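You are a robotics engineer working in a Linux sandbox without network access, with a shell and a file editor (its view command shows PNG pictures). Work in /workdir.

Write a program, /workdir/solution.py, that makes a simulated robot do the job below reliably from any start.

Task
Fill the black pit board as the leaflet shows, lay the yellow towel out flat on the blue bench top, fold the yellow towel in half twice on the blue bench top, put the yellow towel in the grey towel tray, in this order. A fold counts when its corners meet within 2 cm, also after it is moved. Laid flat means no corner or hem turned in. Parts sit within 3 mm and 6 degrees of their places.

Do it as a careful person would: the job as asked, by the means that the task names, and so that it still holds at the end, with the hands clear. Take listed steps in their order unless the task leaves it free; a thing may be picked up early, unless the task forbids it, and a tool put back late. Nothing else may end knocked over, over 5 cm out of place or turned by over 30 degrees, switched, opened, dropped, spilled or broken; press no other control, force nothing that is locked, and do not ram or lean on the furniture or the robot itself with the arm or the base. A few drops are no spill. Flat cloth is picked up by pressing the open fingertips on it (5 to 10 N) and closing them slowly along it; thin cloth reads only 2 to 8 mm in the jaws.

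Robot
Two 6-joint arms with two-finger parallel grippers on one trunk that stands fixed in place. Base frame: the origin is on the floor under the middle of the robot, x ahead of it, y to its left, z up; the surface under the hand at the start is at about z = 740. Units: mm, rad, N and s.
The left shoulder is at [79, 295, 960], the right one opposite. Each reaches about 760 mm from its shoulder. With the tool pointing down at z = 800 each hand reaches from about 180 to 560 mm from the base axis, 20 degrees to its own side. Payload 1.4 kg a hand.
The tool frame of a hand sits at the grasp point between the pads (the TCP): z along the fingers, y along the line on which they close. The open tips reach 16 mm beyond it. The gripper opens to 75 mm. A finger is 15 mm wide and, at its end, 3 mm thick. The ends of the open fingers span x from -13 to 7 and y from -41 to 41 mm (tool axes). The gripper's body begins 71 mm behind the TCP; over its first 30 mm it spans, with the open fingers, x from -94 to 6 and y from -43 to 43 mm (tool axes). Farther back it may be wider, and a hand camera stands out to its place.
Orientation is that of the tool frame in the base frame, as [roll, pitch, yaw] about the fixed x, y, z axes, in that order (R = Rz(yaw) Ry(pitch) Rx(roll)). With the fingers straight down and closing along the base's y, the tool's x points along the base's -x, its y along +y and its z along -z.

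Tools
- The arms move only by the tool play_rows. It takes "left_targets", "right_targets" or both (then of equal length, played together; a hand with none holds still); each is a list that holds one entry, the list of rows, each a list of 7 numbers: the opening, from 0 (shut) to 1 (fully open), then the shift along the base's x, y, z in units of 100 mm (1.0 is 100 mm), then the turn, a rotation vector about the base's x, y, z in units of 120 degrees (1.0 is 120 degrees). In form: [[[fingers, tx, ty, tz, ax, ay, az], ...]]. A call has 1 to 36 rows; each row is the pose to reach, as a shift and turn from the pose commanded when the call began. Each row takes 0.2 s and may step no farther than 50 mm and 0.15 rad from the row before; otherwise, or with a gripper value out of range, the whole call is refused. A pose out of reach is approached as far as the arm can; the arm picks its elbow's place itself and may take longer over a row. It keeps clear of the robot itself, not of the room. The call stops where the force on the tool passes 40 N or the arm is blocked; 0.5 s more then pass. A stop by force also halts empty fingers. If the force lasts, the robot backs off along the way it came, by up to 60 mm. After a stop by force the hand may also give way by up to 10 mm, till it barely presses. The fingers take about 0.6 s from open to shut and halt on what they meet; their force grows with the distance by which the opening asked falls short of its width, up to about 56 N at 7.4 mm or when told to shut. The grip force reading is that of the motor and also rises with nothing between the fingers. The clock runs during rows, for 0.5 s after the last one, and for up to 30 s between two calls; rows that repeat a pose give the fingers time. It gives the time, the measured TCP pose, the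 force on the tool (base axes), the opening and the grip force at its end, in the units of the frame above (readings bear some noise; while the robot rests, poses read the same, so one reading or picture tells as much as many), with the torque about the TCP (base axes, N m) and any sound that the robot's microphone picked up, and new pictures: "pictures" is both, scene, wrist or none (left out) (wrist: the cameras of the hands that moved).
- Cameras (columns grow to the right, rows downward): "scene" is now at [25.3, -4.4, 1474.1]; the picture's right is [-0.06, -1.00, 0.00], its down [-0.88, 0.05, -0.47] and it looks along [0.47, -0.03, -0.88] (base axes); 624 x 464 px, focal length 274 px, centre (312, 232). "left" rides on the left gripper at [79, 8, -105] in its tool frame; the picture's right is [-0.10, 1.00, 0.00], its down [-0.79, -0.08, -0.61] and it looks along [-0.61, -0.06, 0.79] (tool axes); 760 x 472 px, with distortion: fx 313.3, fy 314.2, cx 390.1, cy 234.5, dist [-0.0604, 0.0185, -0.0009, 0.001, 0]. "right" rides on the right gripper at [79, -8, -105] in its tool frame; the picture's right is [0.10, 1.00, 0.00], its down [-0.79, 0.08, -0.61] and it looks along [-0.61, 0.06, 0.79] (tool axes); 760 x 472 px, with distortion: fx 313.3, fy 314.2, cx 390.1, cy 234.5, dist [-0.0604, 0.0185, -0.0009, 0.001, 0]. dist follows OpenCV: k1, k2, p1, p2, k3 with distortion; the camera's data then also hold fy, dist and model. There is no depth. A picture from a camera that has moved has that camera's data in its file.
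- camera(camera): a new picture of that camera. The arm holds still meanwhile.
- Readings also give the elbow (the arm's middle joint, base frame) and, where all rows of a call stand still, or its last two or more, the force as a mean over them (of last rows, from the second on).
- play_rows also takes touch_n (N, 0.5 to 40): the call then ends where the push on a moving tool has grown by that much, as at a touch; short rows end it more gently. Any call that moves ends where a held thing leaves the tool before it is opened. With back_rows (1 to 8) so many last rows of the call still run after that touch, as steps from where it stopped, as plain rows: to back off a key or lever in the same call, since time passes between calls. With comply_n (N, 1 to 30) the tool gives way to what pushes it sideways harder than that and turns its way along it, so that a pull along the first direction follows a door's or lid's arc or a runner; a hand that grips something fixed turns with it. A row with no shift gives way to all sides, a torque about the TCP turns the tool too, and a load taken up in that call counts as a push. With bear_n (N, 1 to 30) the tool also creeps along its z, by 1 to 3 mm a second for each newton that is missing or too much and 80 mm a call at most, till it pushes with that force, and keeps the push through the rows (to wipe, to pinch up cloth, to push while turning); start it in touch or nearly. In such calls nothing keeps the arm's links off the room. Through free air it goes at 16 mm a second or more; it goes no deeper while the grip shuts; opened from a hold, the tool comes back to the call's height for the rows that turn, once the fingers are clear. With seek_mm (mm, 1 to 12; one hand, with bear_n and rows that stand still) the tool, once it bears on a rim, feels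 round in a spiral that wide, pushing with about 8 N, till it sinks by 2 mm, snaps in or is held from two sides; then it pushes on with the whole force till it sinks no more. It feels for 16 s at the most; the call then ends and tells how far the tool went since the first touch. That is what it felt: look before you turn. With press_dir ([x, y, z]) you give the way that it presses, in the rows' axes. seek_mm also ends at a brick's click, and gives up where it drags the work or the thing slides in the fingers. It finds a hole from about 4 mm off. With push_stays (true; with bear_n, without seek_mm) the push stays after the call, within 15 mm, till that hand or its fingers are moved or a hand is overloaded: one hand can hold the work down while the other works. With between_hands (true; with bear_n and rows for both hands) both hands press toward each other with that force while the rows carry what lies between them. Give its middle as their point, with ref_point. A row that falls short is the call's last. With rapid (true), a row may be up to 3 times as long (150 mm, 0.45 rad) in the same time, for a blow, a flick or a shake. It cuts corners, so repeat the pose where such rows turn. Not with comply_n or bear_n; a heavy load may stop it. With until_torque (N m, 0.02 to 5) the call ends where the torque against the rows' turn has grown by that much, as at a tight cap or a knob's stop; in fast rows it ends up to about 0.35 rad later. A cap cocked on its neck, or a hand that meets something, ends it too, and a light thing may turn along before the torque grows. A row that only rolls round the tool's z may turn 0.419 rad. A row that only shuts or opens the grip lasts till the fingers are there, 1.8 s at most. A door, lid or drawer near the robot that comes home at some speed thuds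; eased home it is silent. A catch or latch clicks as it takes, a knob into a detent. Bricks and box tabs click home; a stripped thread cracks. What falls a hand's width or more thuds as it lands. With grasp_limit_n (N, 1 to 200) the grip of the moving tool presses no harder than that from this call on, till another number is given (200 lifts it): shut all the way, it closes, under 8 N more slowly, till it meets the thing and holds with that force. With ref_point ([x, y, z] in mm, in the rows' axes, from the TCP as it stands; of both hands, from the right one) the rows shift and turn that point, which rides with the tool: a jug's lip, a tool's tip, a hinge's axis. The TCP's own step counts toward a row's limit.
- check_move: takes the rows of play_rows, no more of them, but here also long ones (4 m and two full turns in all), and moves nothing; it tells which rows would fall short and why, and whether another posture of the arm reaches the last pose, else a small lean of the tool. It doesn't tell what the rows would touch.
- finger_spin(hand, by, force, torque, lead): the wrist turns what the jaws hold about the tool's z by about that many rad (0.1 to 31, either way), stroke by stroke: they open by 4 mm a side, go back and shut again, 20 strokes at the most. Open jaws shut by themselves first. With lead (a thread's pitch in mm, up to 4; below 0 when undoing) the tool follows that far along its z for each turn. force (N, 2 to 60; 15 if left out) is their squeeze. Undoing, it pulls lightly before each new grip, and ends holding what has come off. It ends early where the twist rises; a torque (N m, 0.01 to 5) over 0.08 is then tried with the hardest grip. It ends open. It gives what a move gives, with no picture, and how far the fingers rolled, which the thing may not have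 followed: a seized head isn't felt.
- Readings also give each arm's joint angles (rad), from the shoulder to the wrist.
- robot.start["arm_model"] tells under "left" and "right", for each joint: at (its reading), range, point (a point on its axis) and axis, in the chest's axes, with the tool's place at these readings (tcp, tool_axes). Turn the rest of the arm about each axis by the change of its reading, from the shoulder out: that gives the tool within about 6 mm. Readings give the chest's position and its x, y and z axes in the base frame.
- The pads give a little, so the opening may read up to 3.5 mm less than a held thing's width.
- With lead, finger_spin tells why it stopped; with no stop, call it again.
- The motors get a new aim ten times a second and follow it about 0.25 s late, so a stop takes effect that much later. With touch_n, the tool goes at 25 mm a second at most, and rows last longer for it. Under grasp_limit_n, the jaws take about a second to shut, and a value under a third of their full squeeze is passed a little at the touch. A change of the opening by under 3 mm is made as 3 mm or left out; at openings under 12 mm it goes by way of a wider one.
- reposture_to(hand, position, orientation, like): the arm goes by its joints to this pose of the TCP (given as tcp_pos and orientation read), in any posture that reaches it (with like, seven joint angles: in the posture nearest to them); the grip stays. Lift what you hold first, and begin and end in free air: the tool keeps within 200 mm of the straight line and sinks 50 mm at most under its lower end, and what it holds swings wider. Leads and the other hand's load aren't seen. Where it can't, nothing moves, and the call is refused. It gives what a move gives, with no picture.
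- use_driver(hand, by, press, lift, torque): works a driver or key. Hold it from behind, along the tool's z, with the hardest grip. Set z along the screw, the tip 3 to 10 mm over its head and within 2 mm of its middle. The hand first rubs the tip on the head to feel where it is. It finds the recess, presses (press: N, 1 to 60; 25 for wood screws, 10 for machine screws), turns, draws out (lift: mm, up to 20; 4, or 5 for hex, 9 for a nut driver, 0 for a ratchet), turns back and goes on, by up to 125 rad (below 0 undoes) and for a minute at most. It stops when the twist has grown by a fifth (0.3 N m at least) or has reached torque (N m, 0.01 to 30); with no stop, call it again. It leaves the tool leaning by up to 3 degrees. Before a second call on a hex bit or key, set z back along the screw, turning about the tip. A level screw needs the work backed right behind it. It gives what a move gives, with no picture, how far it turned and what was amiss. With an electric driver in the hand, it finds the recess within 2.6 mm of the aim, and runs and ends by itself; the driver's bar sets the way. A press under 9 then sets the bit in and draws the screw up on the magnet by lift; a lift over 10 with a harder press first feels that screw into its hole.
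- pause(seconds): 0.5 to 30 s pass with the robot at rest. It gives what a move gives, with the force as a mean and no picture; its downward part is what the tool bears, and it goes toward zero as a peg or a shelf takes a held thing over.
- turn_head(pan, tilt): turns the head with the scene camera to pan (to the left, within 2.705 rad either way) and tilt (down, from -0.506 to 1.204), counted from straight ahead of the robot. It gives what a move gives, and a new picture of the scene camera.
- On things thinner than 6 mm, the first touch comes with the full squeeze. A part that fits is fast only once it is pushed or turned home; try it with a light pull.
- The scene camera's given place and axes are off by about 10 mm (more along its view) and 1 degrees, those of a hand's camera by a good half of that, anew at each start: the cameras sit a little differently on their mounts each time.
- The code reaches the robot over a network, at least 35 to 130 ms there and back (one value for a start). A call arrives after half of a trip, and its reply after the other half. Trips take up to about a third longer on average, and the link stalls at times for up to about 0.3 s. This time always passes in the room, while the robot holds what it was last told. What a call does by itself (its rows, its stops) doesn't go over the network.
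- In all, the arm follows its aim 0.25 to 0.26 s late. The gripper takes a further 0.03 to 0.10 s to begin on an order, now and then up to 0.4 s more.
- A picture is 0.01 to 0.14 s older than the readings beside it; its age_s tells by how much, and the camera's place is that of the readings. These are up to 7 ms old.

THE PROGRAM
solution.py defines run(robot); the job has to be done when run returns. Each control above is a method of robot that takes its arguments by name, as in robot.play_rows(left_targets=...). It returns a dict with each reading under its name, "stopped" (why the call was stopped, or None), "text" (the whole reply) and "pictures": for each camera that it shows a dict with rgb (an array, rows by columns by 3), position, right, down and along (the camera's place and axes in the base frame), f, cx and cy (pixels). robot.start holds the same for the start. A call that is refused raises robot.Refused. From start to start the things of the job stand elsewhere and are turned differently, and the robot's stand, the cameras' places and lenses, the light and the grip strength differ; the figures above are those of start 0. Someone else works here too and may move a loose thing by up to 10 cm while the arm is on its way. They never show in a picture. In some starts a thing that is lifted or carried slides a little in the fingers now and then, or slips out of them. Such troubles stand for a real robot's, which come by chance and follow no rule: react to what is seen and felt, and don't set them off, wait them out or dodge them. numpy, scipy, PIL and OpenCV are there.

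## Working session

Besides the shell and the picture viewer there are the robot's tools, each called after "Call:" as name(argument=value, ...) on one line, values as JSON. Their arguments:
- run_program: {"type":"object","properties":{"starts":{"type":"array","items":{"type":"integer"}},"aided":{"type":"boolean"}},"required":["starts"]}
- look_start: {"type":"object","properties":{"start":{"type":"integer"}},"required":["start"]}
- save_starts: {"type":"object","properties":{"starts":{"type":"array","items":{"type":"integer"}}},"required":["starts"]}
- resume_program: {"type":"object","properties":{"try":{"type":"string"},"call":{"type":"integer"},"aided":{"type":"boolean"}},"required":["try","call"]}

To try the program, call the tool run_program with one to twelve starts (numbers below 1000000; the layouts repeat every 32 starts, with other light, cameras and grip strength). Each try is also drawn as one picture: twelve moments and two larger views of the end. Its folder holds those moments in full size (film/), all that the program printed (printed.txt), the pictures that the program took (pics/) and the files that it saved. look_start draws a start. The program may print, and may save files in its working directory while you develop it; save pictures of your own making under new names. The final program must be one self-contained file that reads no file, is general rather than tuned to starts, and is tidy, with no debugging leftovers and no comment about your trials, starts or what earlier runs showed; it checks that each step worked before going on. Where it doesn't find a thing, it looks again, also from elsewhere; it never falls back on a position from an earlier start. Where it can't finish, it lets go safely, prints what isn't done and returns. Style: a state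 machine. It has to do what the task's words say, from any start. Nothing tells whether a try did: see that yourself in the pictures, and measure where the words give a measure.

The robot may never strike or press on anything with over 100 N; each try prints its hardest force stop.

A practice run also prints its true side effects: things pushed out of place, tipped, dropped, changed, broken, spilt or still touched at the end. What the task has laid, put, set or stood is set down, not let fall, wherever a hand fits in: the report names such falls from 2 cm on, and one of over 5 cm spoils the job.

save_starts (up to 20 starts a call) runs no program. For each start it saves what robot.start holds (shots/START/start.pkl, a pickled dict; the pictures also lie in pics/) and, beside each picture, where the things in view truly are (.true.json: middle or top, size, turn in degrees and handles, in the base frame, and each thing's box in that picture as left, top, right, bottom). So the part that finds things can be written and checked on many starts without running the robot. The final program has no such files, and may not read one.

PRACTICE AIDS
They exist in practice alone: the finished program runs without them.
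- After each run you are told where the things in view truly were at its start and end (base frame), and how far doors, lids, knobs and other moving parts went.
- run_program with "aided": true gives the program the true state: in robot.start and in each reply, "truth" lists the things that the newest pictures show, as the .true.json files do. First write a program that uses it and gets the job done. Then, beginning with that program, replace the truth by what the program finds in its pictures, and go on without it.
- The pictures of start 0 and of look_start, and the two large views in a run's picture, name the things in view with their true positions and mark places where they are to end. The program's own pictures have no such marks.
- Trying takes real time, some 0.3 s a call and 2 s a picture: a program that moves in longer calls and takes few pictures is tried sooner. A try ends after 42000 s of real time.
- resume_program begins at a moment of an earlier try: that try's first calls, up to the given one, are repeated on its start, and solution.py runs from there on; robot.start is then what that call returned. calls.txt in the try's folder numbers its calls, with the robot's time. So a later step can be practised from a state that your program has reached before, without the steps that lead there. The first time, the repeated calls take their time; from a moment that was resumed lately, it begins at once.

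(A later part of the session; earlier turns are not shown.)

View /workdir/tmp/m0.png

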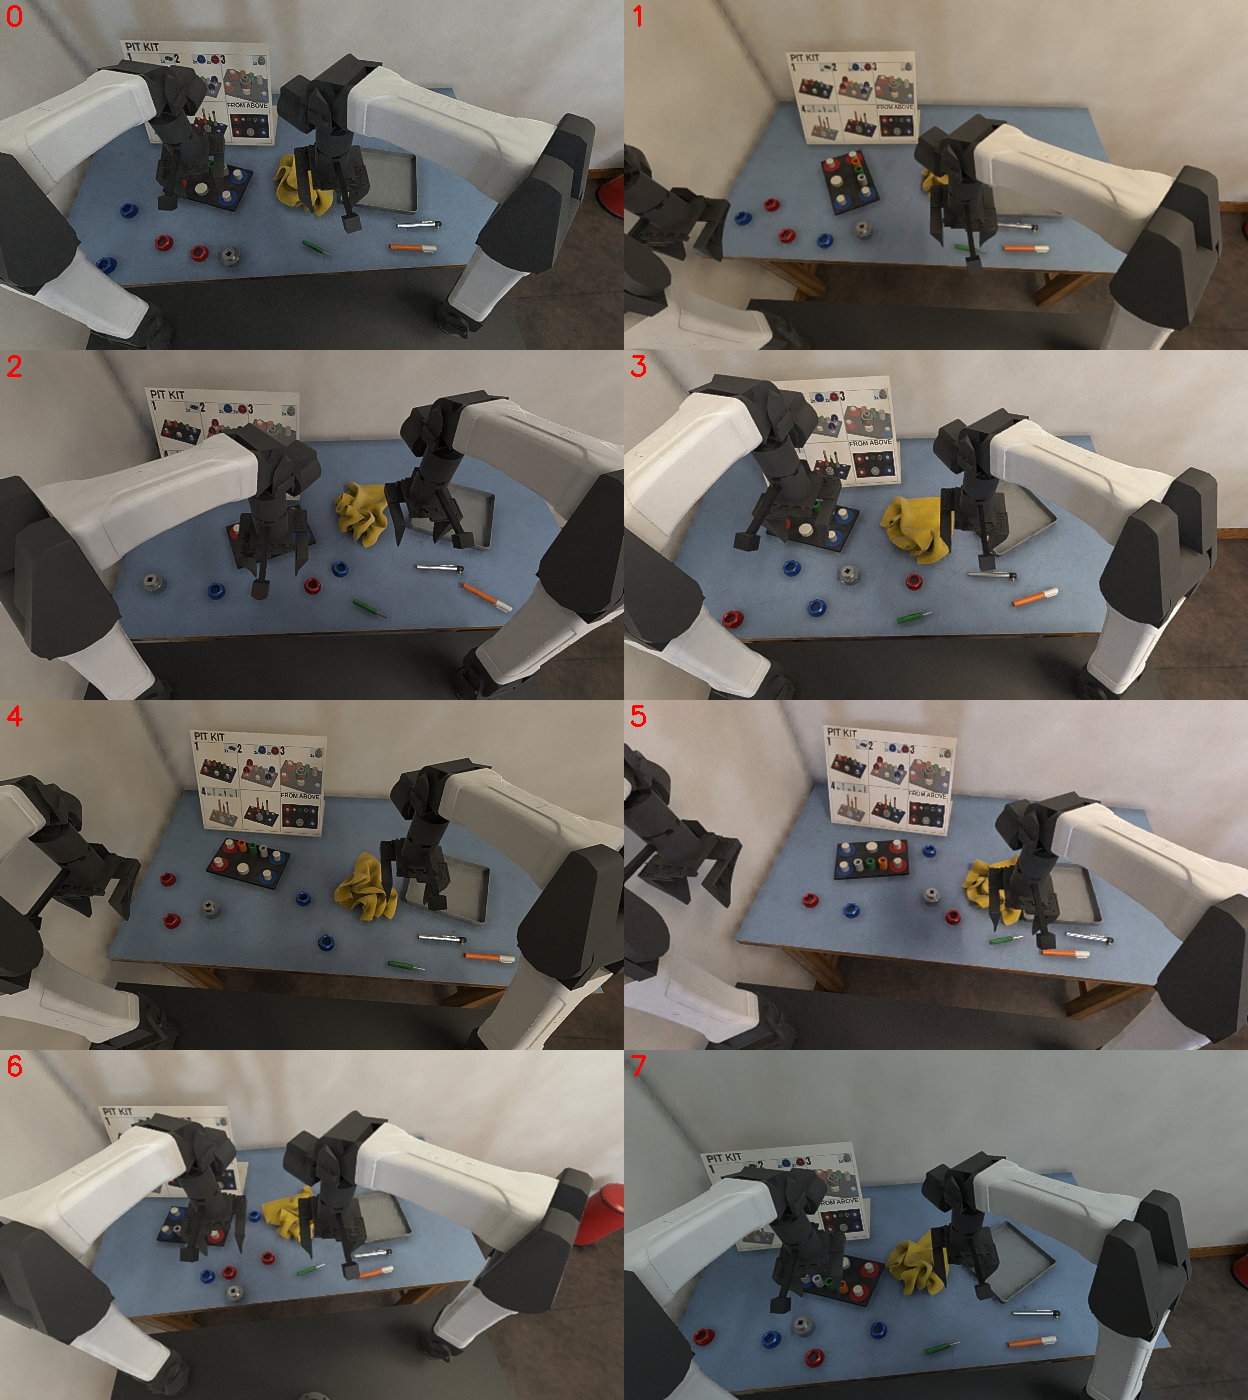

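View /workdir/tmp/m1.png

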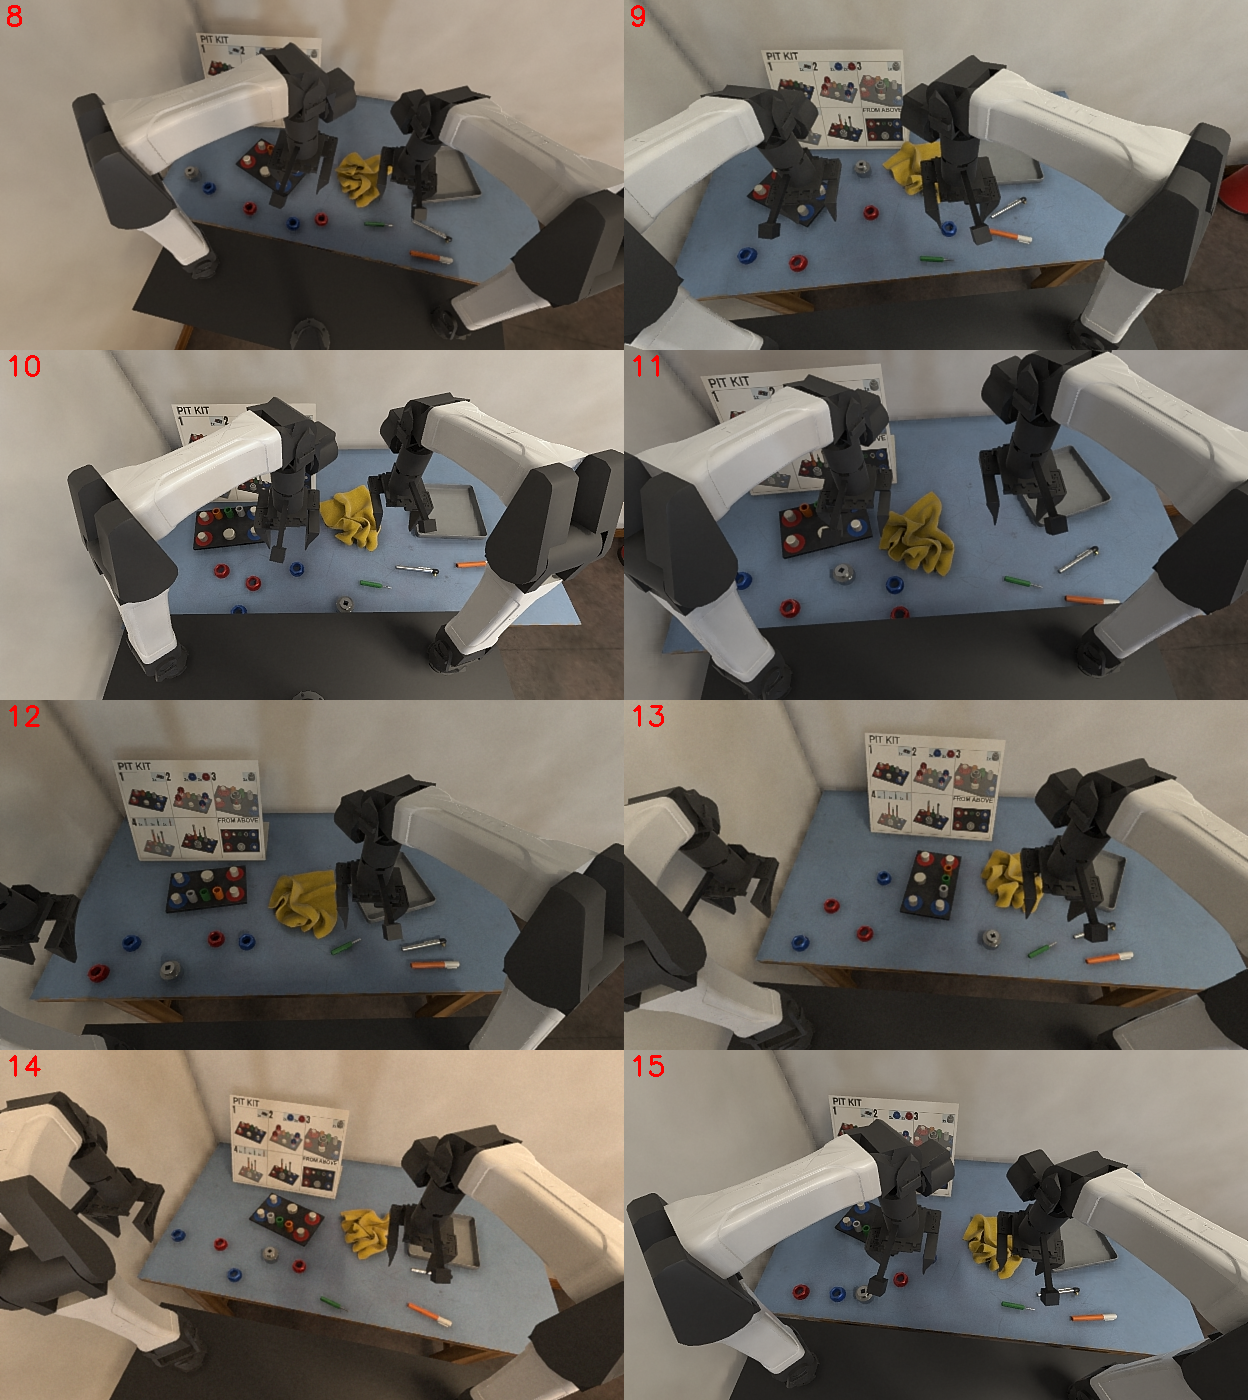

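```bash
cd /workdir; grep -o '{"name": "blue bench top[^}]*}' shots/*/pics/000_*.true.json | awk -F: '!s[$1]++' | head -12;  grep -o '{"name": "yellow towel[^}]*}' shots/*/pics/000_scene.true.json | head -12
```

```text
shots/11/pics/000_left.true.json:{"name": "blue bench top", "top": [498.0, -20.0, 740.0], "size": [1280.0, 680.0], "yaw": -90.0}
shots/11/pics/000_right.true.json:{"name": "blue bench top", "top": [498.0, -20.0, 740.0], "size": [1280.0, 680.0], "yaw": -90.0}
shots/11/pics/000_scene.true.json:{"name": "blue bench top", "top": [498.0, -20.0, 740.0], "size": [1280.0, 680.0], "yaw": -90.0}
shots/12/pics/000_left.true.json:{"name": "blue bench top", "top": [598.0, 30.0, 740.0], "size": [1280.0, 680.0], "yaw": -90.0}
shots/12/pics/000_right.true.json:{"name": "blue bench top", "top": [598.0, 30.0, 740.0], "size": [1280.0, 680.0], "yaw": -90.0}
shots/12/pics/000_scene.true.json:{"name": "blue bench top", "top": [598.0, 30.0, 740.0], "size": [1280.0, 680.0], "yaw": -90.0}
shots/13/pics/000_left.true.json:{"name": "blue bench top", "top": [598.0, -120.0, 740.0], "size": [1280.0, 680.0], "yaw": -90.0}
shots/13/pics/000_right.true.json:{"name": "blue bench top", "top": [598.0, -120.0, 740.0], "size": [1280.0, 680.0], "yaw": -90.0}
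shots/13/pics/000_scene.true.json:{"name": "blue bench top", "top": [598.0, -120.0, 740.0], "size": [1280.0, 680.0], "yaw": -90.0}
shots/14/pics/000_left.true.json:{"name": "blue bench top", "top": [598.0, -20.0, 740.0], "size": [1280.0, 680.0], "yaw": -90.0}
shots/14/pics/000_right.true.json:{"name": "blue bench top", "top": [598.0, -20.0, 740.0], "size": [1280.0, 680.0], "yaw": -90.0}
shots/14/pics/000_scene.true.json:{"name": "blue bench top", "top": [598.0, -20.0, 740.0], "size": [1280.0, 680.0], "yaw": -90.0}
shots/0/pics/000_scene.true.json:{"name": "yellow towel", "centre": [476.0, -14.0, 760.0], "corners": [[375.0, -74.0, 758.0], [583.0, -130.0, 743.0], [582.0, 43.0, 759.0], [430.0, 68.0, 752.0]], "top_z": 804.0, "own_corners": [[446.0, 18.0, 743.0], [364.0, -53.0, 743.0], [583.0, -130.0, 743.0], [488.0, 82.0, 764.0]], "lies_open": 0.41, "box": [273, 184, 333, 246]}
shots/1/pics/000_scene.true.json:{"name": "yellow towel", "centre": [589.0, -4.0, 759.0], "corners": [[474.0, -20.0, 743.0], [722.0, -113.0, 743.0], [719.0, -68.0, 743.0], [550.0, 82.0, 760.0]], "top_z": 797.0, "own_corners": [[558.0, 65.0, 743.0], [474.0, -20.0, 743.0], [722.0, -113.0, 743.0], [623.0, 96.0, 744.0]], "lies_open": 0.38, "box": [297, 199, 324, 227]}
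shots/10/pics/000_scene.true.json:{"name": "yellow towel", "centre": [499.0, -157.0, 757.0], "corners": [[410.0, -123.0, 757.0], [402.0, -222.0, 745.0], [643.0, -203.0, 756.0], [575.0, -35.0, 745.0]], "top_z": 796.0, "own_corners": [[447.0, -99.0, 743.0], [383.0, -203.0, 743.0], [630.0, -193.0, 743.0], [575.0, -35.0, 745.0]], "lies_open": 0.41, "box": [320, 165, 381, 232]}
shots/11/pics/000_scene.true.json:{"name": "yellow towel", "centre": [394.0, 20.0, 758.0], "corners": [[290.0, -35.0, 743.0], [527.0, -38.0, 743.0], [552.0, -22.0, 743.0], [379.0, 130.0, 744.0]], "top_z": 796.0, "own_corners": [[351.0, 64.0, 743.0], [290.0, -35.0, 743.0], [552.0, -22.0, 743.0], [379.0, 130.0, 744.0]], "lies_open": 0.37, "box": [255, 172, 330, 256]}
shots/12/pics/000_scene.true.json:{"name": "yellow towel", "centre": [512.0, 2.0, 757.0], "corners": [[456.0, 73.0, 746.0], [425.0, -72.0, 743.0], [650.0, -95.0, 743.0], [616.0, 75.0, 754.0]], "top_z": 795.0, "own_corners": [[480.0, 39.0, 743.0], [401.0, -36.0, 743.0], [650.0, -95.0, 743.0], [507.0, 110.0, 746.0]], "lies_open": 0.45, "box": [268, 200, 337, 269]}
shots/13/pics/000_scene.true.json:{"name": "yellow towel", "centre": [548.0, -186.0, 759.0], "corners": [[440.0, -224.0, 743.0], [679.0, -283.0, 743.0], [656.0, -132.0, 765.0], [457.0, -123.0, 743.0]], "top_z": 794.0, "own_corners": [[457.0, -123.0, 743.0], [434.0, -211.0, 743.0], [679.0, -283.0, 743.0], [561.0, -79.0, 744.0]], "lies_open": 0.39, "box": [356, 179, 420, 243]}
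shots/14/pics/000_scene.true.json:{"name": "yellow towel", "centre": [570.0, -79.0, 758.0], "corners": [[459.0, -62.0, 743.0], [511.0, -142.0, 765.0], [672.0, -186.0, 749.0], [642.0, 28.0, 744.0]], "top_z": 795.0, "own_corners": [[564.0, -17.0, 743.0], [459.0, -62.0, 743.0], [679.0, -175.0, 745.0], [642.0, 28.0, 744.0]], "lies_open": 0.35, "box": [340, 189, 389, 239]}
shots/15/pics/000_scene.true.json:{"name": "yellow towel", "centre": [492.0, -145.0, 757.0], "corners": [[383.0, -186.0, 748.0], [623.0, -245.0, 743.0], [605.0, -84.0, 760.0], [429.0, -78.0, 746.0]], "top_z": 800.0, "own_corners": [[457.0, -73.0, 743.0], [375.0, -159.0, 743.0], [623.0, -245.0, 743.0], [506.0, -35.0, 745.0]], "lies_open": 0.42, "box": [338, 194, 398, 259]}
shots/16/pics/000_scene.true.json:{"name": "yellow towel", "centre": [574.0, -140.0, 760.0], "corners": [[479.0, -197.0, 743.0], [577.0, -220.0, 743.0], [727.0, -152.0, 743.0], [553.0, -39.0, 748.0]], "top_z": 803.0, "own_corners": [[492.0, -100.0, 743.0], [479.0, -197.0, 743.0], [727.0, -152.0, 743.0], [553.0, -39.0, 748.0]], "lies_open": 0.33, "box": [345, 207, 391, 262]}
shots/17/pics/000_scene.true.json:{"name": "yellow towel", "centre": [465.0, -149.0, 758.0], "corners": [[371.0, -188.0, 744.0], [589.0, -239.0, 743.0], [610.0, -218.0, 743.0], [336.0, -80.0, 743.0]], "top_z": 799.0, "own_corners": [[336.0, -80.0, 743.0], [371.0, -188.0, 744.0], [610.0, -218.0, 743.0], [485.0, -59.0, 752.0]], "lies_open": 0.35, "box": [328, 181, 386, 255]}
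shots/18/pics/000_scene.true.json:{"name": "yellow towel", "centre": [584.0, -177.0, 757.0], "corners": [[488.0, -158.0, 752.0], [479.0, -248.0, 743.0], [734.0, -210.0, 756.0], [679.0, -86.0, 749.0]], "top_z": 795.0, "own_corners": [[525.0, -146.0, 743.0], [479.0, -248.0, 743.0], [728.0, -190.0, 743.0], [566.0, -58.0, 744.0]], "lies_open": 0.42, "box": [328, 112, 391, 177]}
shots/19/pics/000_scene.true.json:{"name": "yellow towel", "centre": [465.0, -16.0, 758.0], "corners": [[378.0, 22.0, 752.0], [362.0, -70.0, 743.0], [603.0, -72.0, 759.0], [537.0, 116.0, 745.0]], "top_z": 796.0, "own_corners": [[419.0, 27.0, 743.0], [350.0, -62.0, 743.0], [602.0, -51.0, 743.0], [537.0, 116.0, 745.0]], "lies_open": 0.4, "box": [253, 175, 327, 242]}
```

```bash
cd /workdir; cat > tmp/geo.py <<'E'
import pickle, numpy as np
from scipy.spatial.transform import Rotation as Rot
for s in [0,1,5]:
  d=pickle.load(open(f'shots/{s}/start.pkl','rb'))
  for h in ['left','right']:
    m=d['arm_model'][h]
    P=np.array(m['point']);A=np.array(m['axis']);q=np.array(m['at'])
    # undo all joints
    T=np.eye(4); ref=np.array([0,0,0,0,0,np.pi/2,0])
    pts=[];axs=[]
    for i in range(7):
        pts.append(T[:3,:3]@P[i]+T[:3,3]);axs.append(T[:3,:3]@A[i])
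        R=Rot.from_rotvec(A[i]*(ref[i]-q[i])).as_matrix();E=np.eye(4);E[:3,:3]=R;E[:3,3]=P[i]-R@P[i];T=T@E
    print(s,h);print(np.round(np.hstack([pts,axs]),2));print(np.round(T[:3,:3]@m['tcp']+T[:3,3],2),np.round(T[:3,:3]@np.array(m['tool_axes']).T,3).tolist())
for s in range(32):
  d=pickle.load(open(f'shots/{s}/start.pkl','rb'))
  out=[s,d['chest position'],d['chest axes'][0],d['pictures']['scene']['position'],d['pictures']['scene']['f'],d['pictures']['scene']['rgb'].shape,d['head pan, tilt']]
  for h in ['left','right']:
    p=d['pictures'][h];R=Rot.from_euler('xyz',d[h+'_orientation']).as_matrix()
    out+= [np.round(R.T@(p['position']-d[h+'_tcp_pos']),1),np.round(R.T@p['along'],3),p['f'],p['cx'],p['cy'],p['rgb'].shape]
  if s<10: print(*out)
E
python3 tmp/geo.py
```

```text
0 left
[[ 60.   300.   -40.9    0.     0.    -1.  ]
 [ 80.01 300.01   0.     0.     1.     0.  ]
 [ 80.01 300.01   0.     0.     0.     0.  ]
 [ 79.97 299.93 264.04   0.     1.    -0.  ]
 [ 20.03 299.96 509.03   0.     1.    -0.  ]
 [-19.55 300.01 583.03  -1.     0.     0.  ]
 [ 20.02 300.04 618.33  -0.    -0.    -1.  ]]
[ 64.05 299.98 749.32] [[1.0, 0.0, 0.0], [-0.0, 1.0, 0.0], [-0.0, -0.0, 1.0]]
0 right
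[[  60.   -300.    -40.9     0.      0.      1.  ]
 [  80.02 -299.93    0.      0.      1.      0.  ]
 [  80.02 -299.93    0.      0.      0.      0.  ]
 [  80.06 -299.96  264.05    0.      1.      0.  ]
 [  20.18 -299.97  509.02    0.      1.     -0.  ]
 [ -19.34 -299.99  582.99    1.     -0.     -0.  ]
 [  20.17 -299.96  618.32    0.     -0.      1.  ]]
[  64.16 -300.07  749.3 ] [[1.0, 0.0, 0.0], [-0.0, 1.0, -0.0], [-0.0, 0.0, 1.0]]
1 left
[[ 60.   300.   -40.9    0.     0.    -1.  ]
 [ 80.01 299.93   0.    -0.     1.     0.  ]
 [ 80.01 299.93   0.     0.     0.     0.  ]
 [ 80.03 300.03 263.98  -0.     1.     0.  ]
 [ 20.06 300.   508.98  -0.     1.     0.  ]
 [-19.37 300.   582.99  -1.    -0.     0.  ]
 [ 20.09 299.97 618.28  -0.     0.    -1.  ]]
[ 64.12 300.04 749.31] [[1.0, -0.0, 0.0], [0.0, 1.0, -0.0], [-0.0, 0.0, 1.0]]
1 right
[[  60.   -300.    -40.9     0.      0.      1.  ]
 [  80.02 -299.93    0.     -0.      1.      0.  ]
 [  80.02 -299.93    0.      0.      0.      0.  ]
 [  79.96 -299.99  263.94   -0.      1.      0.  ]
 [  19.89 -299.91  508.96   -0.      1.     -0.  ]
 [ -19.64 -299.97  582.96    1.      0.     -0.  ]
 [  19.84 -299.97  618.26    0.      0.      1.  ]]
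[  63.86 -299.97  749.32] [[1.0, 0.0, 0.0], [-0.0, 1.0, 0.0], [-0.0, -0.0, 1.0]]
5 left
[[ 60.   300.   -40.9    0.     0.    -1.  ]
 [ 80.01 299.96   0.    -0.     1.     0.  ]
 [ 80.01 299.96   0.     0.     0.     0.  ]
 [ 79.93 299.96 264.02  -0.     1.     0.  ]
 [ 19.94 299.96 509.14  -0.     1.     0.  ]
 [-19.5  299.93 583.21  -1.    -0.     0.  ]
 [ 20.03 299.95 618.44  -0.     0.    -1.  ]]
[ 63.99 300.03 749.5 ] [[1.0, -0.0, 0.0], [0.0, 1.0, -0.0], [-0.0, 0.0, 1.0]]
5 right
[[  60.   -300.    -40.9     0.      0.      1.  ]
 [  80.02 -300.03    0.      0.      1.      0.  ]
 [  80.02 -300.03    0.      0.      0.      0.  ]
 [  80.03 -300.01  263.97    0.      1.     -0.  ]
 [  19.99 -299.94  509.01    0.      1.     -0.  ]
 [ -19.41 -299.97  583.01    1.     -0.      0.  ]
 [  20.09 -299.96  618.31   -0.      0.      1.  ]]
[  64.02 -299.92  749.3 ] [[1.0, 0.0, -0.0], [-0.0, 1.0, 0.0], [0.0, 0.0, 1.0]]
0 [-0.0, -0.0, 959.9] [1.0, 0.0, 0.0] [  25.3   -4.4 1474.1] 273.5 (464, 624, 3) [-0.061, 1.08] [  78.9    7.2 -104.3] [-0.61  -0.058  0.79 ] 313.3 390.1 234.5 (472, 760, 3) [  79.2   -6.8 -103.7] [-0.61  0.06  0.79] 313.3 390.1 234.5 (472, 760, 3)
1 [-0.1, -0.2, 960.1] [1.0, 0.0004, 0.0] [  31.     3.8 1479.4] 266.3 (464, 624, 3) [0.049, 1.009] [  79.1    8.4 -104.5] [-0.609 -0.061  0.791] 313.3 390.1 234.5 (472, 760, 3) [  79.1   -8.8 -103.9] [-0.609  0.06   0.791] 313.3 390.1 234.5 (472, 760, 3)
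2 [-0.0, 0.1, 959.8] [1.0, 0.0004, 0.0] [  26.7   -2.1 1475.1] 279.0 (464, 624, 3) [-0.03, 1.065] [  80.     7.6 -104.3] [-0.61  -0.061  0.79 ] 313.3 390.1 234.5 (472, 760, 3) [  78.2   -7.3 -103.6] [-0.61   0.061  0.79 ] 313.3 390.1 234.5 (472, 760, 3)
3 [-0.1, 0.1, 960.0] [1.0, 0.0, 0.0] [ 2.6400e+01 -4.0000e-01  1.4748e+03] 296.9 (464, 624, 3) [-0.005, 1.07] [  78.2    8.1 -104.5] [-0.609 -0.06   0.791] 313.3 390.1 234.5 (472, 760, 3) [  80.1   -8.1 -103.9] [-0.61   0.059  0.79 ] 313.3 390.1 234.5 (472, 760, 3)
4 [0.1, 0.1, 960.2] [1.0, 0.0, 0.0] [  28.4    5.4 1476.8] 275.0 (464, 624, 3) [0.073, 1.042] [  79.5    7.3 -104.7] [-0.608 -0.058  0.792] 313.3 390.1 234.5 (472, 760, 3) [  78.2   -7.8 -103.9] [-0.607  0.062  0.792] 313.3 390.1 234.5 (472, 760, 3)
5 [-0.1, 0.1, 960.1] [1.0, 0.0004, 0.0] [  31.3    8.9 1479.9] 283.8 (464, 624, 3) [0.115, 1.002] [  79.2    7.2 -104.6] [-0.608 -0.061  0.792] 313.3 390.1 234.5 (472, 760, 3) [  79.7   -7.4 -103.9] [-0.609  0.058  0.791] 313.3 390.1 234.5 (472, 760, 3)
6 [-0.2, 0.0, 960.0] [1.0, 0.0, 0.0] [  26.6   -8.7 1475.5] 243.3 (464, 624, 3) [-0.12, 1.061] [  80.     8.4 -103.9] [-0.609 -0.061  0.791] 313.3 390.1 234.5 (472, 760, 3) [  79.4   -8.6 -103.8] [-0.609  0.058  0.791] 313.3 390.1 234.5 (472, 760, 3)
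7 [-0.0, 0.1, 960.1] [1.0, 0.0, 0.0] [  35.3   -7.2 1484.3] 284.3 (464, 624, 3) [-0.089, 0.948] [  79.3    8.2 -104.5] [-0.61  -0.059  0.79 ] 313.3 390.1 234.5 (472, 760, 3) [  79.2   -8.5 -104.2] [-0.609  0.061  0.79 ] 313.3 390.1 234.5 (472, 760, 3)
8 [-0.0, 0.1, 959.9] [1.0, 0.0, 0.0] [  20.8   14.1 1471.3] 233.3 (464, 624, 3) [0.209, 1.121] [  79.1    7.4 -104.2] [-0.61  -0.062  0.79 ] 313.3 390.1 234.5 (472, 760, 3) [  79.8   -6.9 -103.8] [-0.609  0.058  0.791] 313.3 390.1 234.5 (472, 760, 3)
9 [0.1, 0.0, 960.0] [1.0, 0.0004, 0.0] [  29.1   -7.  1477.7] 272.6 (464, 624, 3) [-0.094, 1.031] [  78.1    7.6 -104.6] [-0.607 -0.06   0.792] 313.3 390.1 234.5 (472, 760, 3) [  79.8   -7.4 -103.9] [-0.608  0.06   0.791] 313.3 390.1 234.5 (472, 760, 3)
```

```bash
mkdir -p /workdir/dev && cd /workdir && cat > dev/kin0.py <<'E'
import math, pickle
import numpy as np
from scipy.spatial.transform import Rotation as Rot

def rx(a): c,s=math.cos(a),math.sin(a); return np.array([[1,0,0],[0,c,-s],[0,s,c]])
def ry(a): c,s=math.cos(a),math.sin(a); return np.array([[c,0,s],[0,1,0],[-s,0,c]])
def rz(a): c,s=math.cos(a),math.sin(a); return np.array([[c,-s,0],[s,c,0],[0,0,1]])
def rotvec(R): return Rot.from_matrix(R).as_rotvec()
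def rotm(v): return Rot.from_rotvec(v).as_matrix()
SIDE={'left':1,'right':-1}
L1=264.0; L2=math.hypot(60,245); BEND=math.atan2(60,245)
def base(h): return np.array([60.0,300.0*SIDE[h],960.0])
def canon(h,q):
    s=-SIDE[h]
    return np.array([s*q[0],q[1],q[3],q[4],s*(q[5]-math.pi/2),s*q[6]])
def fk(h,a):
    R=rz(a[0]); p=base(h)+R@[20,0,0]
    R=R@ry(a[1]); p=p+R@[0,0,L1]
    R=R@ry(a[2]); p=p+R@[-60,0,245]
    R=R@ry(a[3]); p=p+R@[0,0,74.1]
    R=R@rx(a[4])@rz(a[5]); p=p+R@[44,0,166.3]
    return p,R
def ik(h,p,R):
    w=p-R@[44,0,166.3]-base(h)
    a1=math.atan2(w[1],w[0]); M=rz(-a1)@R
    a5=math.asin(max(-1,min(1,-M[1,2]))); pitch=math.atan2(M[0,2],M[2,2]); a6=math.atan2(M[1,0],M[1,1])
    if pitch<-0.5: pitch+=2*math.pi
    r=math.hypot(w[0],w[1])-20-74.1*math.sin(pitch); z=w[2]-74.1*math.cos(pitch)
    d=math.hypot(r,z); c=(d*d-L1*L1-L2*L2)/(2*L1*L2)
    if abs(c)>1: return None
    e=math.acos(c); a2=math.atan2(r,z)-math.atan2(L2*math.sin(e),L1+L2*math.cos(e)); a3=e+BEND
    return np.array([a1,a2,a3,pitch-a2-a3,a5,a6])
LO=np.array([-2.5,-1.536,BEND,-1.536,-1.536,-2.059]);HI=np.array([2.5,2.059,3.054,1.536,1.536,2.059])
def margin(h,p,R):
    a=ik(h,p,R)
    return -1 if a is None else float(min((a-LO).min(),(HI-a).min()))
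def tool(yaw,tilt=0.0):
    """yaw: heading (away from the camera side); tilt: fingers lean toward heading."""
    return rz(yaw)@ry(math.pi-tilt)
class Arms:
    def __init__(s,robot):
        s.r=robot; s.last=robot.start; s.log=[]
        s.cmd={h:s.pose(h) for h in SIDE}; s.grip={h:1.0 for h in SIDE}
    def pose(s,h,d=None):
        d=d or s.last
        return np.array(d[h+'_tcp_pos']),Rot.from_euler('xyz',d[h+'_orientation']).as_matrix()
    def path(s,h,p,R,step=40,turn=0.13):
        p0,R0=s.cmd[h]; p=np.array(p,float); v=rotvec(R@R0.T)
        n=max(1,math.ceil(max(np.linalg.norm(p-p0)/step,np.linalg.norm(v)/turn)))
        return [(p0+(p-p0)*k/n,rotm(v*k/n)@R0) for k in range(1,n+1)]
    def play(s,paths,grip=None,pictures='none',**kw):
        n=max(len(v) for v in paths.values())
        if grip: s.grip.update(grip)
        for i in range(0,n,36):
            arg={}
            for h,v in paths.items():
                p0,R0=s.cmd[h]; v=(v+[v[-1]]*n)[i:min(n,i+36)]
                arg[h+'_targets']=[[[s.grip[h],*map(float,(p-p0)/100),*map(float,rotvec(R@R0.T)/(2*math.pi/3))] for p,R in v]]
                s.cmd[h]=v[-1]
            s.last=s.r.play_rows(pictures=pictures if i+36>=n else 'none',**arg,**kw)
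            s.log.append((dict(s.cmd),s.last))
            if s.last['stopped']: print('STOP',s.last['text']); break
        return s.last
    def go(s,h,p,R,grip=None,hold=0,step=40,**kw):
        v=s.path(h,p,R,step)
        m=min(margin(h,*x) for x in v)
        if m<0: print('margin',h,m,p)
        d=s.play({h:v+[v[-1]]*hold},None if grip is None else {h:grip},**kw)
        q,Q=s.pose(h)
        print(h,'t',d['time'],'cmd',np.round(p,1),'err',np.round(q-p,1),np.round(np.degrees(rotvec(Q@R.T)),1),'F',d[h+'_ft_force'],'w',d[h+'_gripper_width'])
        return d
    def save(s,name='log.pkl'):
        pickle.dump(s.log,open(name,'wb'))
E
cat > tmp/t.py <<'E'
import sys; sys.path.insert(0,'dev')
from kin0 import *
for s in range(3):
  d=pickle.load(open(f'shots/{s}/start.pkl','rb'))
  for h in SIDE:
    a=canon(h,d[h+'_joint angles']);p,R=fk(h,a);print(np.round(p-d[h+'_tcp_pos'],1),np.round(ik(h,np.array(d[h+'_tcp_pos']),Rot.from_euler('xyz',d[h+'_orientation']).as_matrix())-a,3))
# reach table
for z in [755,790,860,950]:
  print('z',z)
  for tilt in [-30,-15,0,15,25,35,45,60]:
    row=[]
    for yaw in [0,30,60,90,110]:
        rs=[r for r in range(50,800,5) if margin('left',np.array([60+r,300,z]),tool(math.radians(yaw),math.radians(tilt)))>0.05]
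        row.append(f'{rs[0]}-{rs[-1]}' if rs else '-')
    print(tilt,row)
E
python3 tmp/t.py
cat > dev/ex1.py <<'E'
D=math.radians
def run(robot):
    A=Arms(robot)
    T={t['name']:t for t in robot.start['truth']} if isinstance(robot.start['truth'],list) else robot.start['truth']
    print(T)
    A.go('right',[250,-450,950],tool(D(-20),0),hold=2)
    A.go('left',[560,400,930],tool(D(0),D(55)),hold=2,pictures='both')
    A.go('left',[640,480,960],tool(D(0),D(60)),hold=2,pictures='wrist')
    A.go('left',[640,330,960],tool(D(0),D(60)),hold=2,pictures='wrist')
    A.go('left',[660,480,900],tool(D(0),D(60)),hold=2,pictures='wrist')
    A.go('left',[660,360,900],tool(D(0),D(60)),hold=2,pictures='wrist')
    A.go('left',[530,340,850],tool(D(0),D(10)),hold=2,pictures='wrist')
    A.go('left',[590,340,840],tool(D(0),D(25)),hold=2,pictures='wrist')
    A.go('left',[400,370,900],tool(D(0),D(0)),hold=2,pictures='wrist')
    A.go('left',[370,360,800],tool(D(0),D(0)),hold=2,pictures='wrist')
    A.go('left',[400,250,820],tool(D(0),D(0)),hold=2,pictures='wrist')
    A.go('right',[400,-210,800],tool(D(0),D(0)),hold=2,pictures='wrist')
    A.go('right',[350,-70,800],tool(D(0),D(0)),hold=2,pictures='wrist')
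    A.go('right',[380,-50,900],tool(D(70),D(35)),hold=2,pictures='none')
    A.go('left',[380,200,900],tool(D(0),D(0)),hold=2,pictures='none')
    A.go('right',[380,-20,900],tool(D(75),D(45)),hold=2,pictures='both')
    print(A.last['text'])
    A.save()
E
cat dev/kin0.py dev/ex1.py > solution.py
```

```text
[ 0.4 -0.1  0. ] [0.    0.    0.    0.001 0.001 0.001]
[-0.1  0.1 -0.5] [-0.     0.    -0.002  0.002 -0.    -0.001]
[ 0.3 -0.1 -0.2] [ 0.001 -0.002  0.001 -0.001  0.     0.001]
[-0.1 -0.2 -0.2] [ 0.001  0.001 -0.003  0.002  0.002  0.001]
[-0.3 -0.2 -0.2] [ 0.001  0.001 -0.001  0.001 -0.001 -0.001]
[-0.2 -0.1 -0.3] [ 0.001  0.    -0.002  0.001  0.001  0.   ]
z 755
-30 ['50-350', '50-370', '50-425', '50-510', '50-570']
-15 ['50-425', '50-435', '50-475', '55-525', '100-560']
0 ['70-490', '75-495', '85-510', '105-530', '120-545']
15 ['130-550', '130-550', '120-540', '110-530', '105-525']
25 ['175-595', '165-585', '135-560', '95-530', '-']
35 ['220-635', '200-620', '135-580', '155-525', '-']
45 ['260-670', '230-655', '110-600', '265-515', '-']
60 ['330-720', '265-695', '175-620', '-', '-']
z 790
-30 ['50-335', '50-355', '50-420', '50-510', '50-570']
-15 ['50-415', '50-430', '50-470', '50-520', '70-560']
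0 ['50-485', '50-490', '60-505', '80-525', '95-540']
15 ['105-550', '105-545', '95-540', '85-530', '75-520']
25 ['155-590', '145-585', '105-560', '75-525', '-']
35 ['205-635', '185-620', '100-580', '155-520', '-']
45 ['255-670', '220-655', '110-595', '265-510', '-']
60 ['305-720', '270-695', '175-620', '-', '-']
z 860
-30 ['50-290', '50-315', '50-385', '50-495', '50-560']
-15 ['50-380', '50-400', '50-440', '50-505', '50-545']
0 ['50-465', '50-470', '50-485', '50-510', '50-525']
15 ['50-535', '50-530', '50-525', '50-510', '50-490']
25 ['50-575', '50-570', '50-545', '75-505', '-']
35 ['95-620', '65-605', '75-565', '155-495', '-']
45 ['140-660', '85-645', '110-585', '265-480', '-']
60 ['285-715', '125-690', '175-615', '-', '-']
z 950
-30 ['-', '-', '85-260', '85-430', '95-525']
-15 ['55-280', '55-300', '65-360', '80-445', '95-500']
0 ['50-405', '50-410', '60-425', '80-445', '95-460']
15 ['50-495', '50-495', '70-475', '95-440', '120-410']
25 ['50-545', '65-535', '85-505', '120-435', '-']
35 ['60-590', '85-575', '110-530', '155-415', '-']
45 ['90-635', '110-615', '130-555', '265-380', '-']
60 ['165-700', '140-675', '175-590', '-', '-']
```

Call:
run_program(starts=[1], aided=true)

```text
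start 1: the program ran to its end; ended at 34 s after 16 calls; force stops 0; side effects: none; picture: runs/004_start1/film.png
truly, at the start (base frame, mm): black pit board middle [580.0, 337.0, 763.0], turned -154.0 degrees; red wheel nut middle [366.0, 477.0, 750.0], turned 8.0 degrees; red wheel nut middle [472.0, 564.0, 750.0], turned -87.0 degrees; blue wheel nut middle [356.0, 359.0, 750.0], turned 19.0 degrees; blue wheel nut middle [420.0, 636.0, 750.0], turned 39.0 degrees; wheel nut socket middle [389.0, 247.0, 761.0], turned 28.0 degrees; orange paint marker middle [355.0, -227.0, 747.0], turned 2.0 degrees; green valve tool middle [347.0, -69.0, 746.0], turned 160.0 degrees; tyre pressure tester middle [425.0, -207.0, 747.0], turned -9.0 degrees; yellow towel middle [589.0, -4.0, 759.0], its own corners [[558.0, 65.0, 743.0], [474.0, -20.0, 743.0], [722.0, -113.0, 743.0], [623.0, 96.0, 744.0]], 38% lying open; tray top [567.0, -243.0, 744.0], turned -89.0 degrees; grey towel tray middle [567.0, -243.0, 752.0], turned -89.0 degrees
truly, at the end (base frame, mm): black pit board middle [580.0, 337.0, 763.0], turned -154.0 degrees; red wheel nut middle [366.0, 477.0, 750.0], turned 8.0 degrees; red wheel nut middle [472.0, 564.0, 750.0], turned -87.0 degrees; blue wheel nut middle [356.0, 359.0, 750.0], turned 19.0 degrees; blue wheel nut middle [420.0, 636.0, 750.0], turned 39.0 degrees; wheel nut socket middle [389.0, 247.0, 761.0], turned 28.0 degrees; orange paint marker middle [355.0, -227.0, 747.0], turned 2.0 degrees; green valve tool middle [347.0, -69.0, 746.0], turned 160.0 degrees; tyre pressure tester middle [425.0, -207.0, 747.0], turned -9.0 degrees; yellow towel middle [589.0, -4.0, 759.0], its own corners [[558.0, 65.0, 743.0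], [474.0, -20.0, 743.0], [722.0, -113.0, 743.0], [623.0, 96.0, 744.0]], 38% lying open; blue bench top top [648.0, 80.0, 740.0], turned -90.0 degrees; grey towel tray middle [567.0, -243.0, 752.0], turned -89.0 degrees
tre': [567.0, -243.0, 752.0], 'size': [226.0, 216.0, 25.0], 'yaw': -89.0, 'tilt': 0, 'foot_top_z': [740.0, 765.0]}}
right t 3.3 cmd [ 250 -450  950] err [-0.3  1.6 -0.4] [0.1 0.1 0.2] F [1.1, -1.3, 0.7] w 75.0
left t 6.1 cmd [560 400 930] err [-0.8  1.   0.2] [-0.1  0.1 -0.3] F [-0.3, 0.4, 0.3] w 75.0
left t 7.7 cmd [640 480 960] err [0.4 1.2 2.9] [-0.1 -0.1  0.1] F [-0.9, -0.1, 0.8] w 75.0
left t 9.5 cmd [640 330 960] err [ 0.4 -1.1 -3.4] [-0.3  0.6 -0.4] F [0.5, -0.2, 0.3] w 75.0
left t 11.5 cmd [660 480 900] err [0.5 0.8 3.4] [-0.  -0.1  0.3] F [-0.6, -0.6, -0.6] w 75.0
left t 13.1 cmd [660 360 900] err [ 0.8 -1.1 -2.7] [-0.3  0.5 -0.3] F [1.5, -0.6, 0.1] w 75.0
left t 15.7 cmd [530 340 850] err [0.8 0.7 1.4] [-0.1 -0.1 -0. ] F [-0.5, -1.2, 0.7] w 75.0
left t 17.3 cmd [590 340 840] err [0.7 1.1 0.7] [-0.   0.  -0.1] F [-0.1, 0.2, -0.8] w 75.0
left t 19.5 cmd [400 370 900] err [ 0.9 -0.3 -3.3] [-0.2  0.3  0.1] F [0.0, 0.2, -0.5] w 75.0
left t 21.1 cmd [370 360 800] err [0.9 0.8 2.9] [-0.1 -0.2  0.1] F [-0.1, 0.0, -0.1] w 75.0
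left t 22.7 cmd [400 250 820] err [ 0.5 -1.2  1.4] [-0.4 -0.2 -0. ] F [-0.7, -0.2, -0.8] w 75.0
right t 25.6 cmd [ 400 -210  800] err [-1.1 -1.   0.8] [ 0.1 -0.2  0. ] F [-0.3, 0.7, 0.1] w 75.0
right t 27.4 cmd [350 -70 800] err [-0.6  1.2  0.9] [ 0.5 -0.3  0.1] F [-0.6, -0.5, 0.2] w 75.0
right t 30.6 cmd [380 -50 900] err [-1.  -0.3 -2.6] [-0.2  0.4  0.1] F [-0.2, -0.4, -0.7] w 75.0
left t 32.2 cmd [380 200 900] err [-0.2 -0.4 -3.3] [-0.4  0.5 -0. ] F [-0.2, 0.2, -0.1] w 75.0
right t 33.6 cmd [380 -20 900] err [-0.2 -0.9 -1.4] [-0.3  0.2 -0. ] F [-0.2, 0.4, -0.3] w 75.0
time: 33.6
left_tcp_pos: [379.8, 199.6, 896.7]
left_orientation: [-3.134, -0.009, 3.141]
left_ft_force: [1.4, -0.3, -0.8]
left_mean force: [-0.1, -0.21, -0.36]
left_torque: [0.02, 0.02, -0.02]
left_gripper_width: 75.0
left_finger_force: 0.1
left_joint angles: [0.265, 0.449, 0.0, 1.607, 1.093, 1.562, 0.265]
left_elbow: [190.1, 264.8, 1197.9]
right_tcp_pos: [379.8, -20.9, 898.6]
right_orientation: [3.14, 0.779, -1.834]
right_ft_force: [-0.2, 0.4, -0.3]
right_mean force: [1.38, 0.29, 0.02]
right_torque: [-0.02, -0.01, 0.03]
right_gripper_width: 75.0
right_finger_force: 0.1
right_joint angles: [0.583, 0.25, 0.0, 2.005, 0.251, 1.086, -0.564]
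right_elbow: [131.0, -253.1, 1216.0]
right joints allow a turn about the tool's z of: [2.618, -1.396]
chest position: [-0.1, -0.2, 960.1]
chest axes: [[1.0, 0.0, 0.0], [0.0, 1.0, 0.0], [0.0, 0.0, 1.0]]
head pan, tilt: [0.049, 1.009]
```

```bash
cd /workdir; ls runs/004_start1 runs/004_start1/pics; cat runs/004_start1/calls.txt | cut -c1-200
```

```text
runs/004_start1:
calls.txt
film
film.png
log.pkl
pics
printed.txt
solution.py

runs/004_start1/pics:
000_left.json
000_left.png
000_right.json
000_right.png
000_scene.json
000_scene.png
002_left.json
002_left.png
002_scene.json
002_scene.png
003_left.json
003_left.png
004_left.json
004_left.png
005_left.json
005_left.png
007_left.json
007_left.png
008_left.json
008_left.png
009_left.json
009_left.png
011_left.json
011_left.png
012_left.json
012_left.png
013_left.json
013_left.png
015_right.json
015_right.png
016_right.json
016_right.png
020_right.json
020_right.png
020_scene.json
020_scene.png
1 3.3 s play_rows
2 6.1 s play_rows
3 7.7 s play_rows
4 9.5 s play_rows
5 11.5 s play_rows
6 13.1 s play_rows
7 15.7 s play_rows
8 17.3 s play_rows
9 19.5 s play_rows
10 21.1 s play_rows
11 22.7 s play_rows
12 25.6 s play_rows
13 27.4 s play_rows
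14 30.6 s play_rows
15 32.2 s play_rows
16 33.6 s play_rows
```

View /workdir/runs/004_start1/film.png

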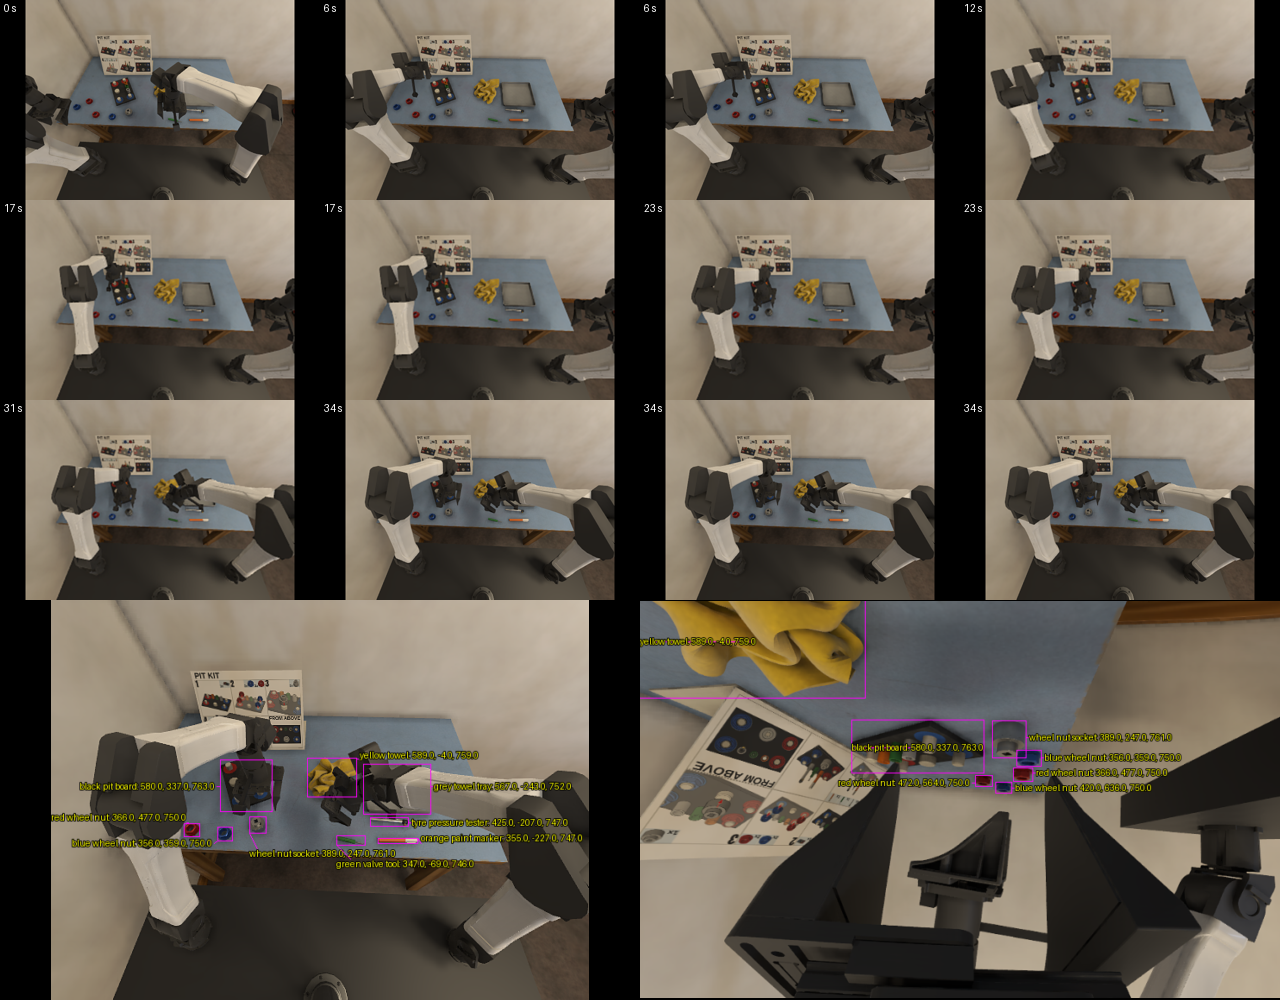

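```bash
cd /workdir; cat > dev/mont.py <<'E'
import sys, cv2, numpy as np
# usage: mont.py out cols scale files...   (wrist pictures are turned upright)
out,cols,sc=sys.argv[1],int(sys.argv[2]),float(sys.argv[3]); ims=[]
for f in sys.argv[4:]:
    im=cv2.imread(f)
    if im.shape[:2]==(472,760): im=im[::-1,::-1].copy()
    im=cv2.resize(im,None,fx=sc,fy=sc,interpolation=cv2.INTER_CUBIC if sc>1 else cv2.INTER_AREA)
    cv2.putText(im,f.split('/')[-1][:-4],(4,16),0,0.55,(0,255,255),1); ims.append(im)
H=max(i.shape[0] for i in ims);W=max(i.shape[1] for i in ims)
rows=-(-len(ims)//cols);M=np.zeros((rows*H,cols*W,3),np.uint8)
for k,i in enumerate(ims): M[k//cols*H:k//cols*H+i.shape[0],k%cols*W:k%cols*W+i.shape[1]]=i
cv2.imwrite(out,M)
E
P=runs/004_start1/pics; python3 dev/mont.py tmp/a.png 2 1 $P/003_left.png $P/004_left.png $P/005_left.png $P/007_left.png $P/008_left.png $P/009_left.png;  python3 dev/mont.py tmp/b.png 2 1 $P/011_left.png $P/012_left.png $P/013_left.png $P/015_right.png $P/016_right.png $P/020_right.png
```

```text
(no output)
```

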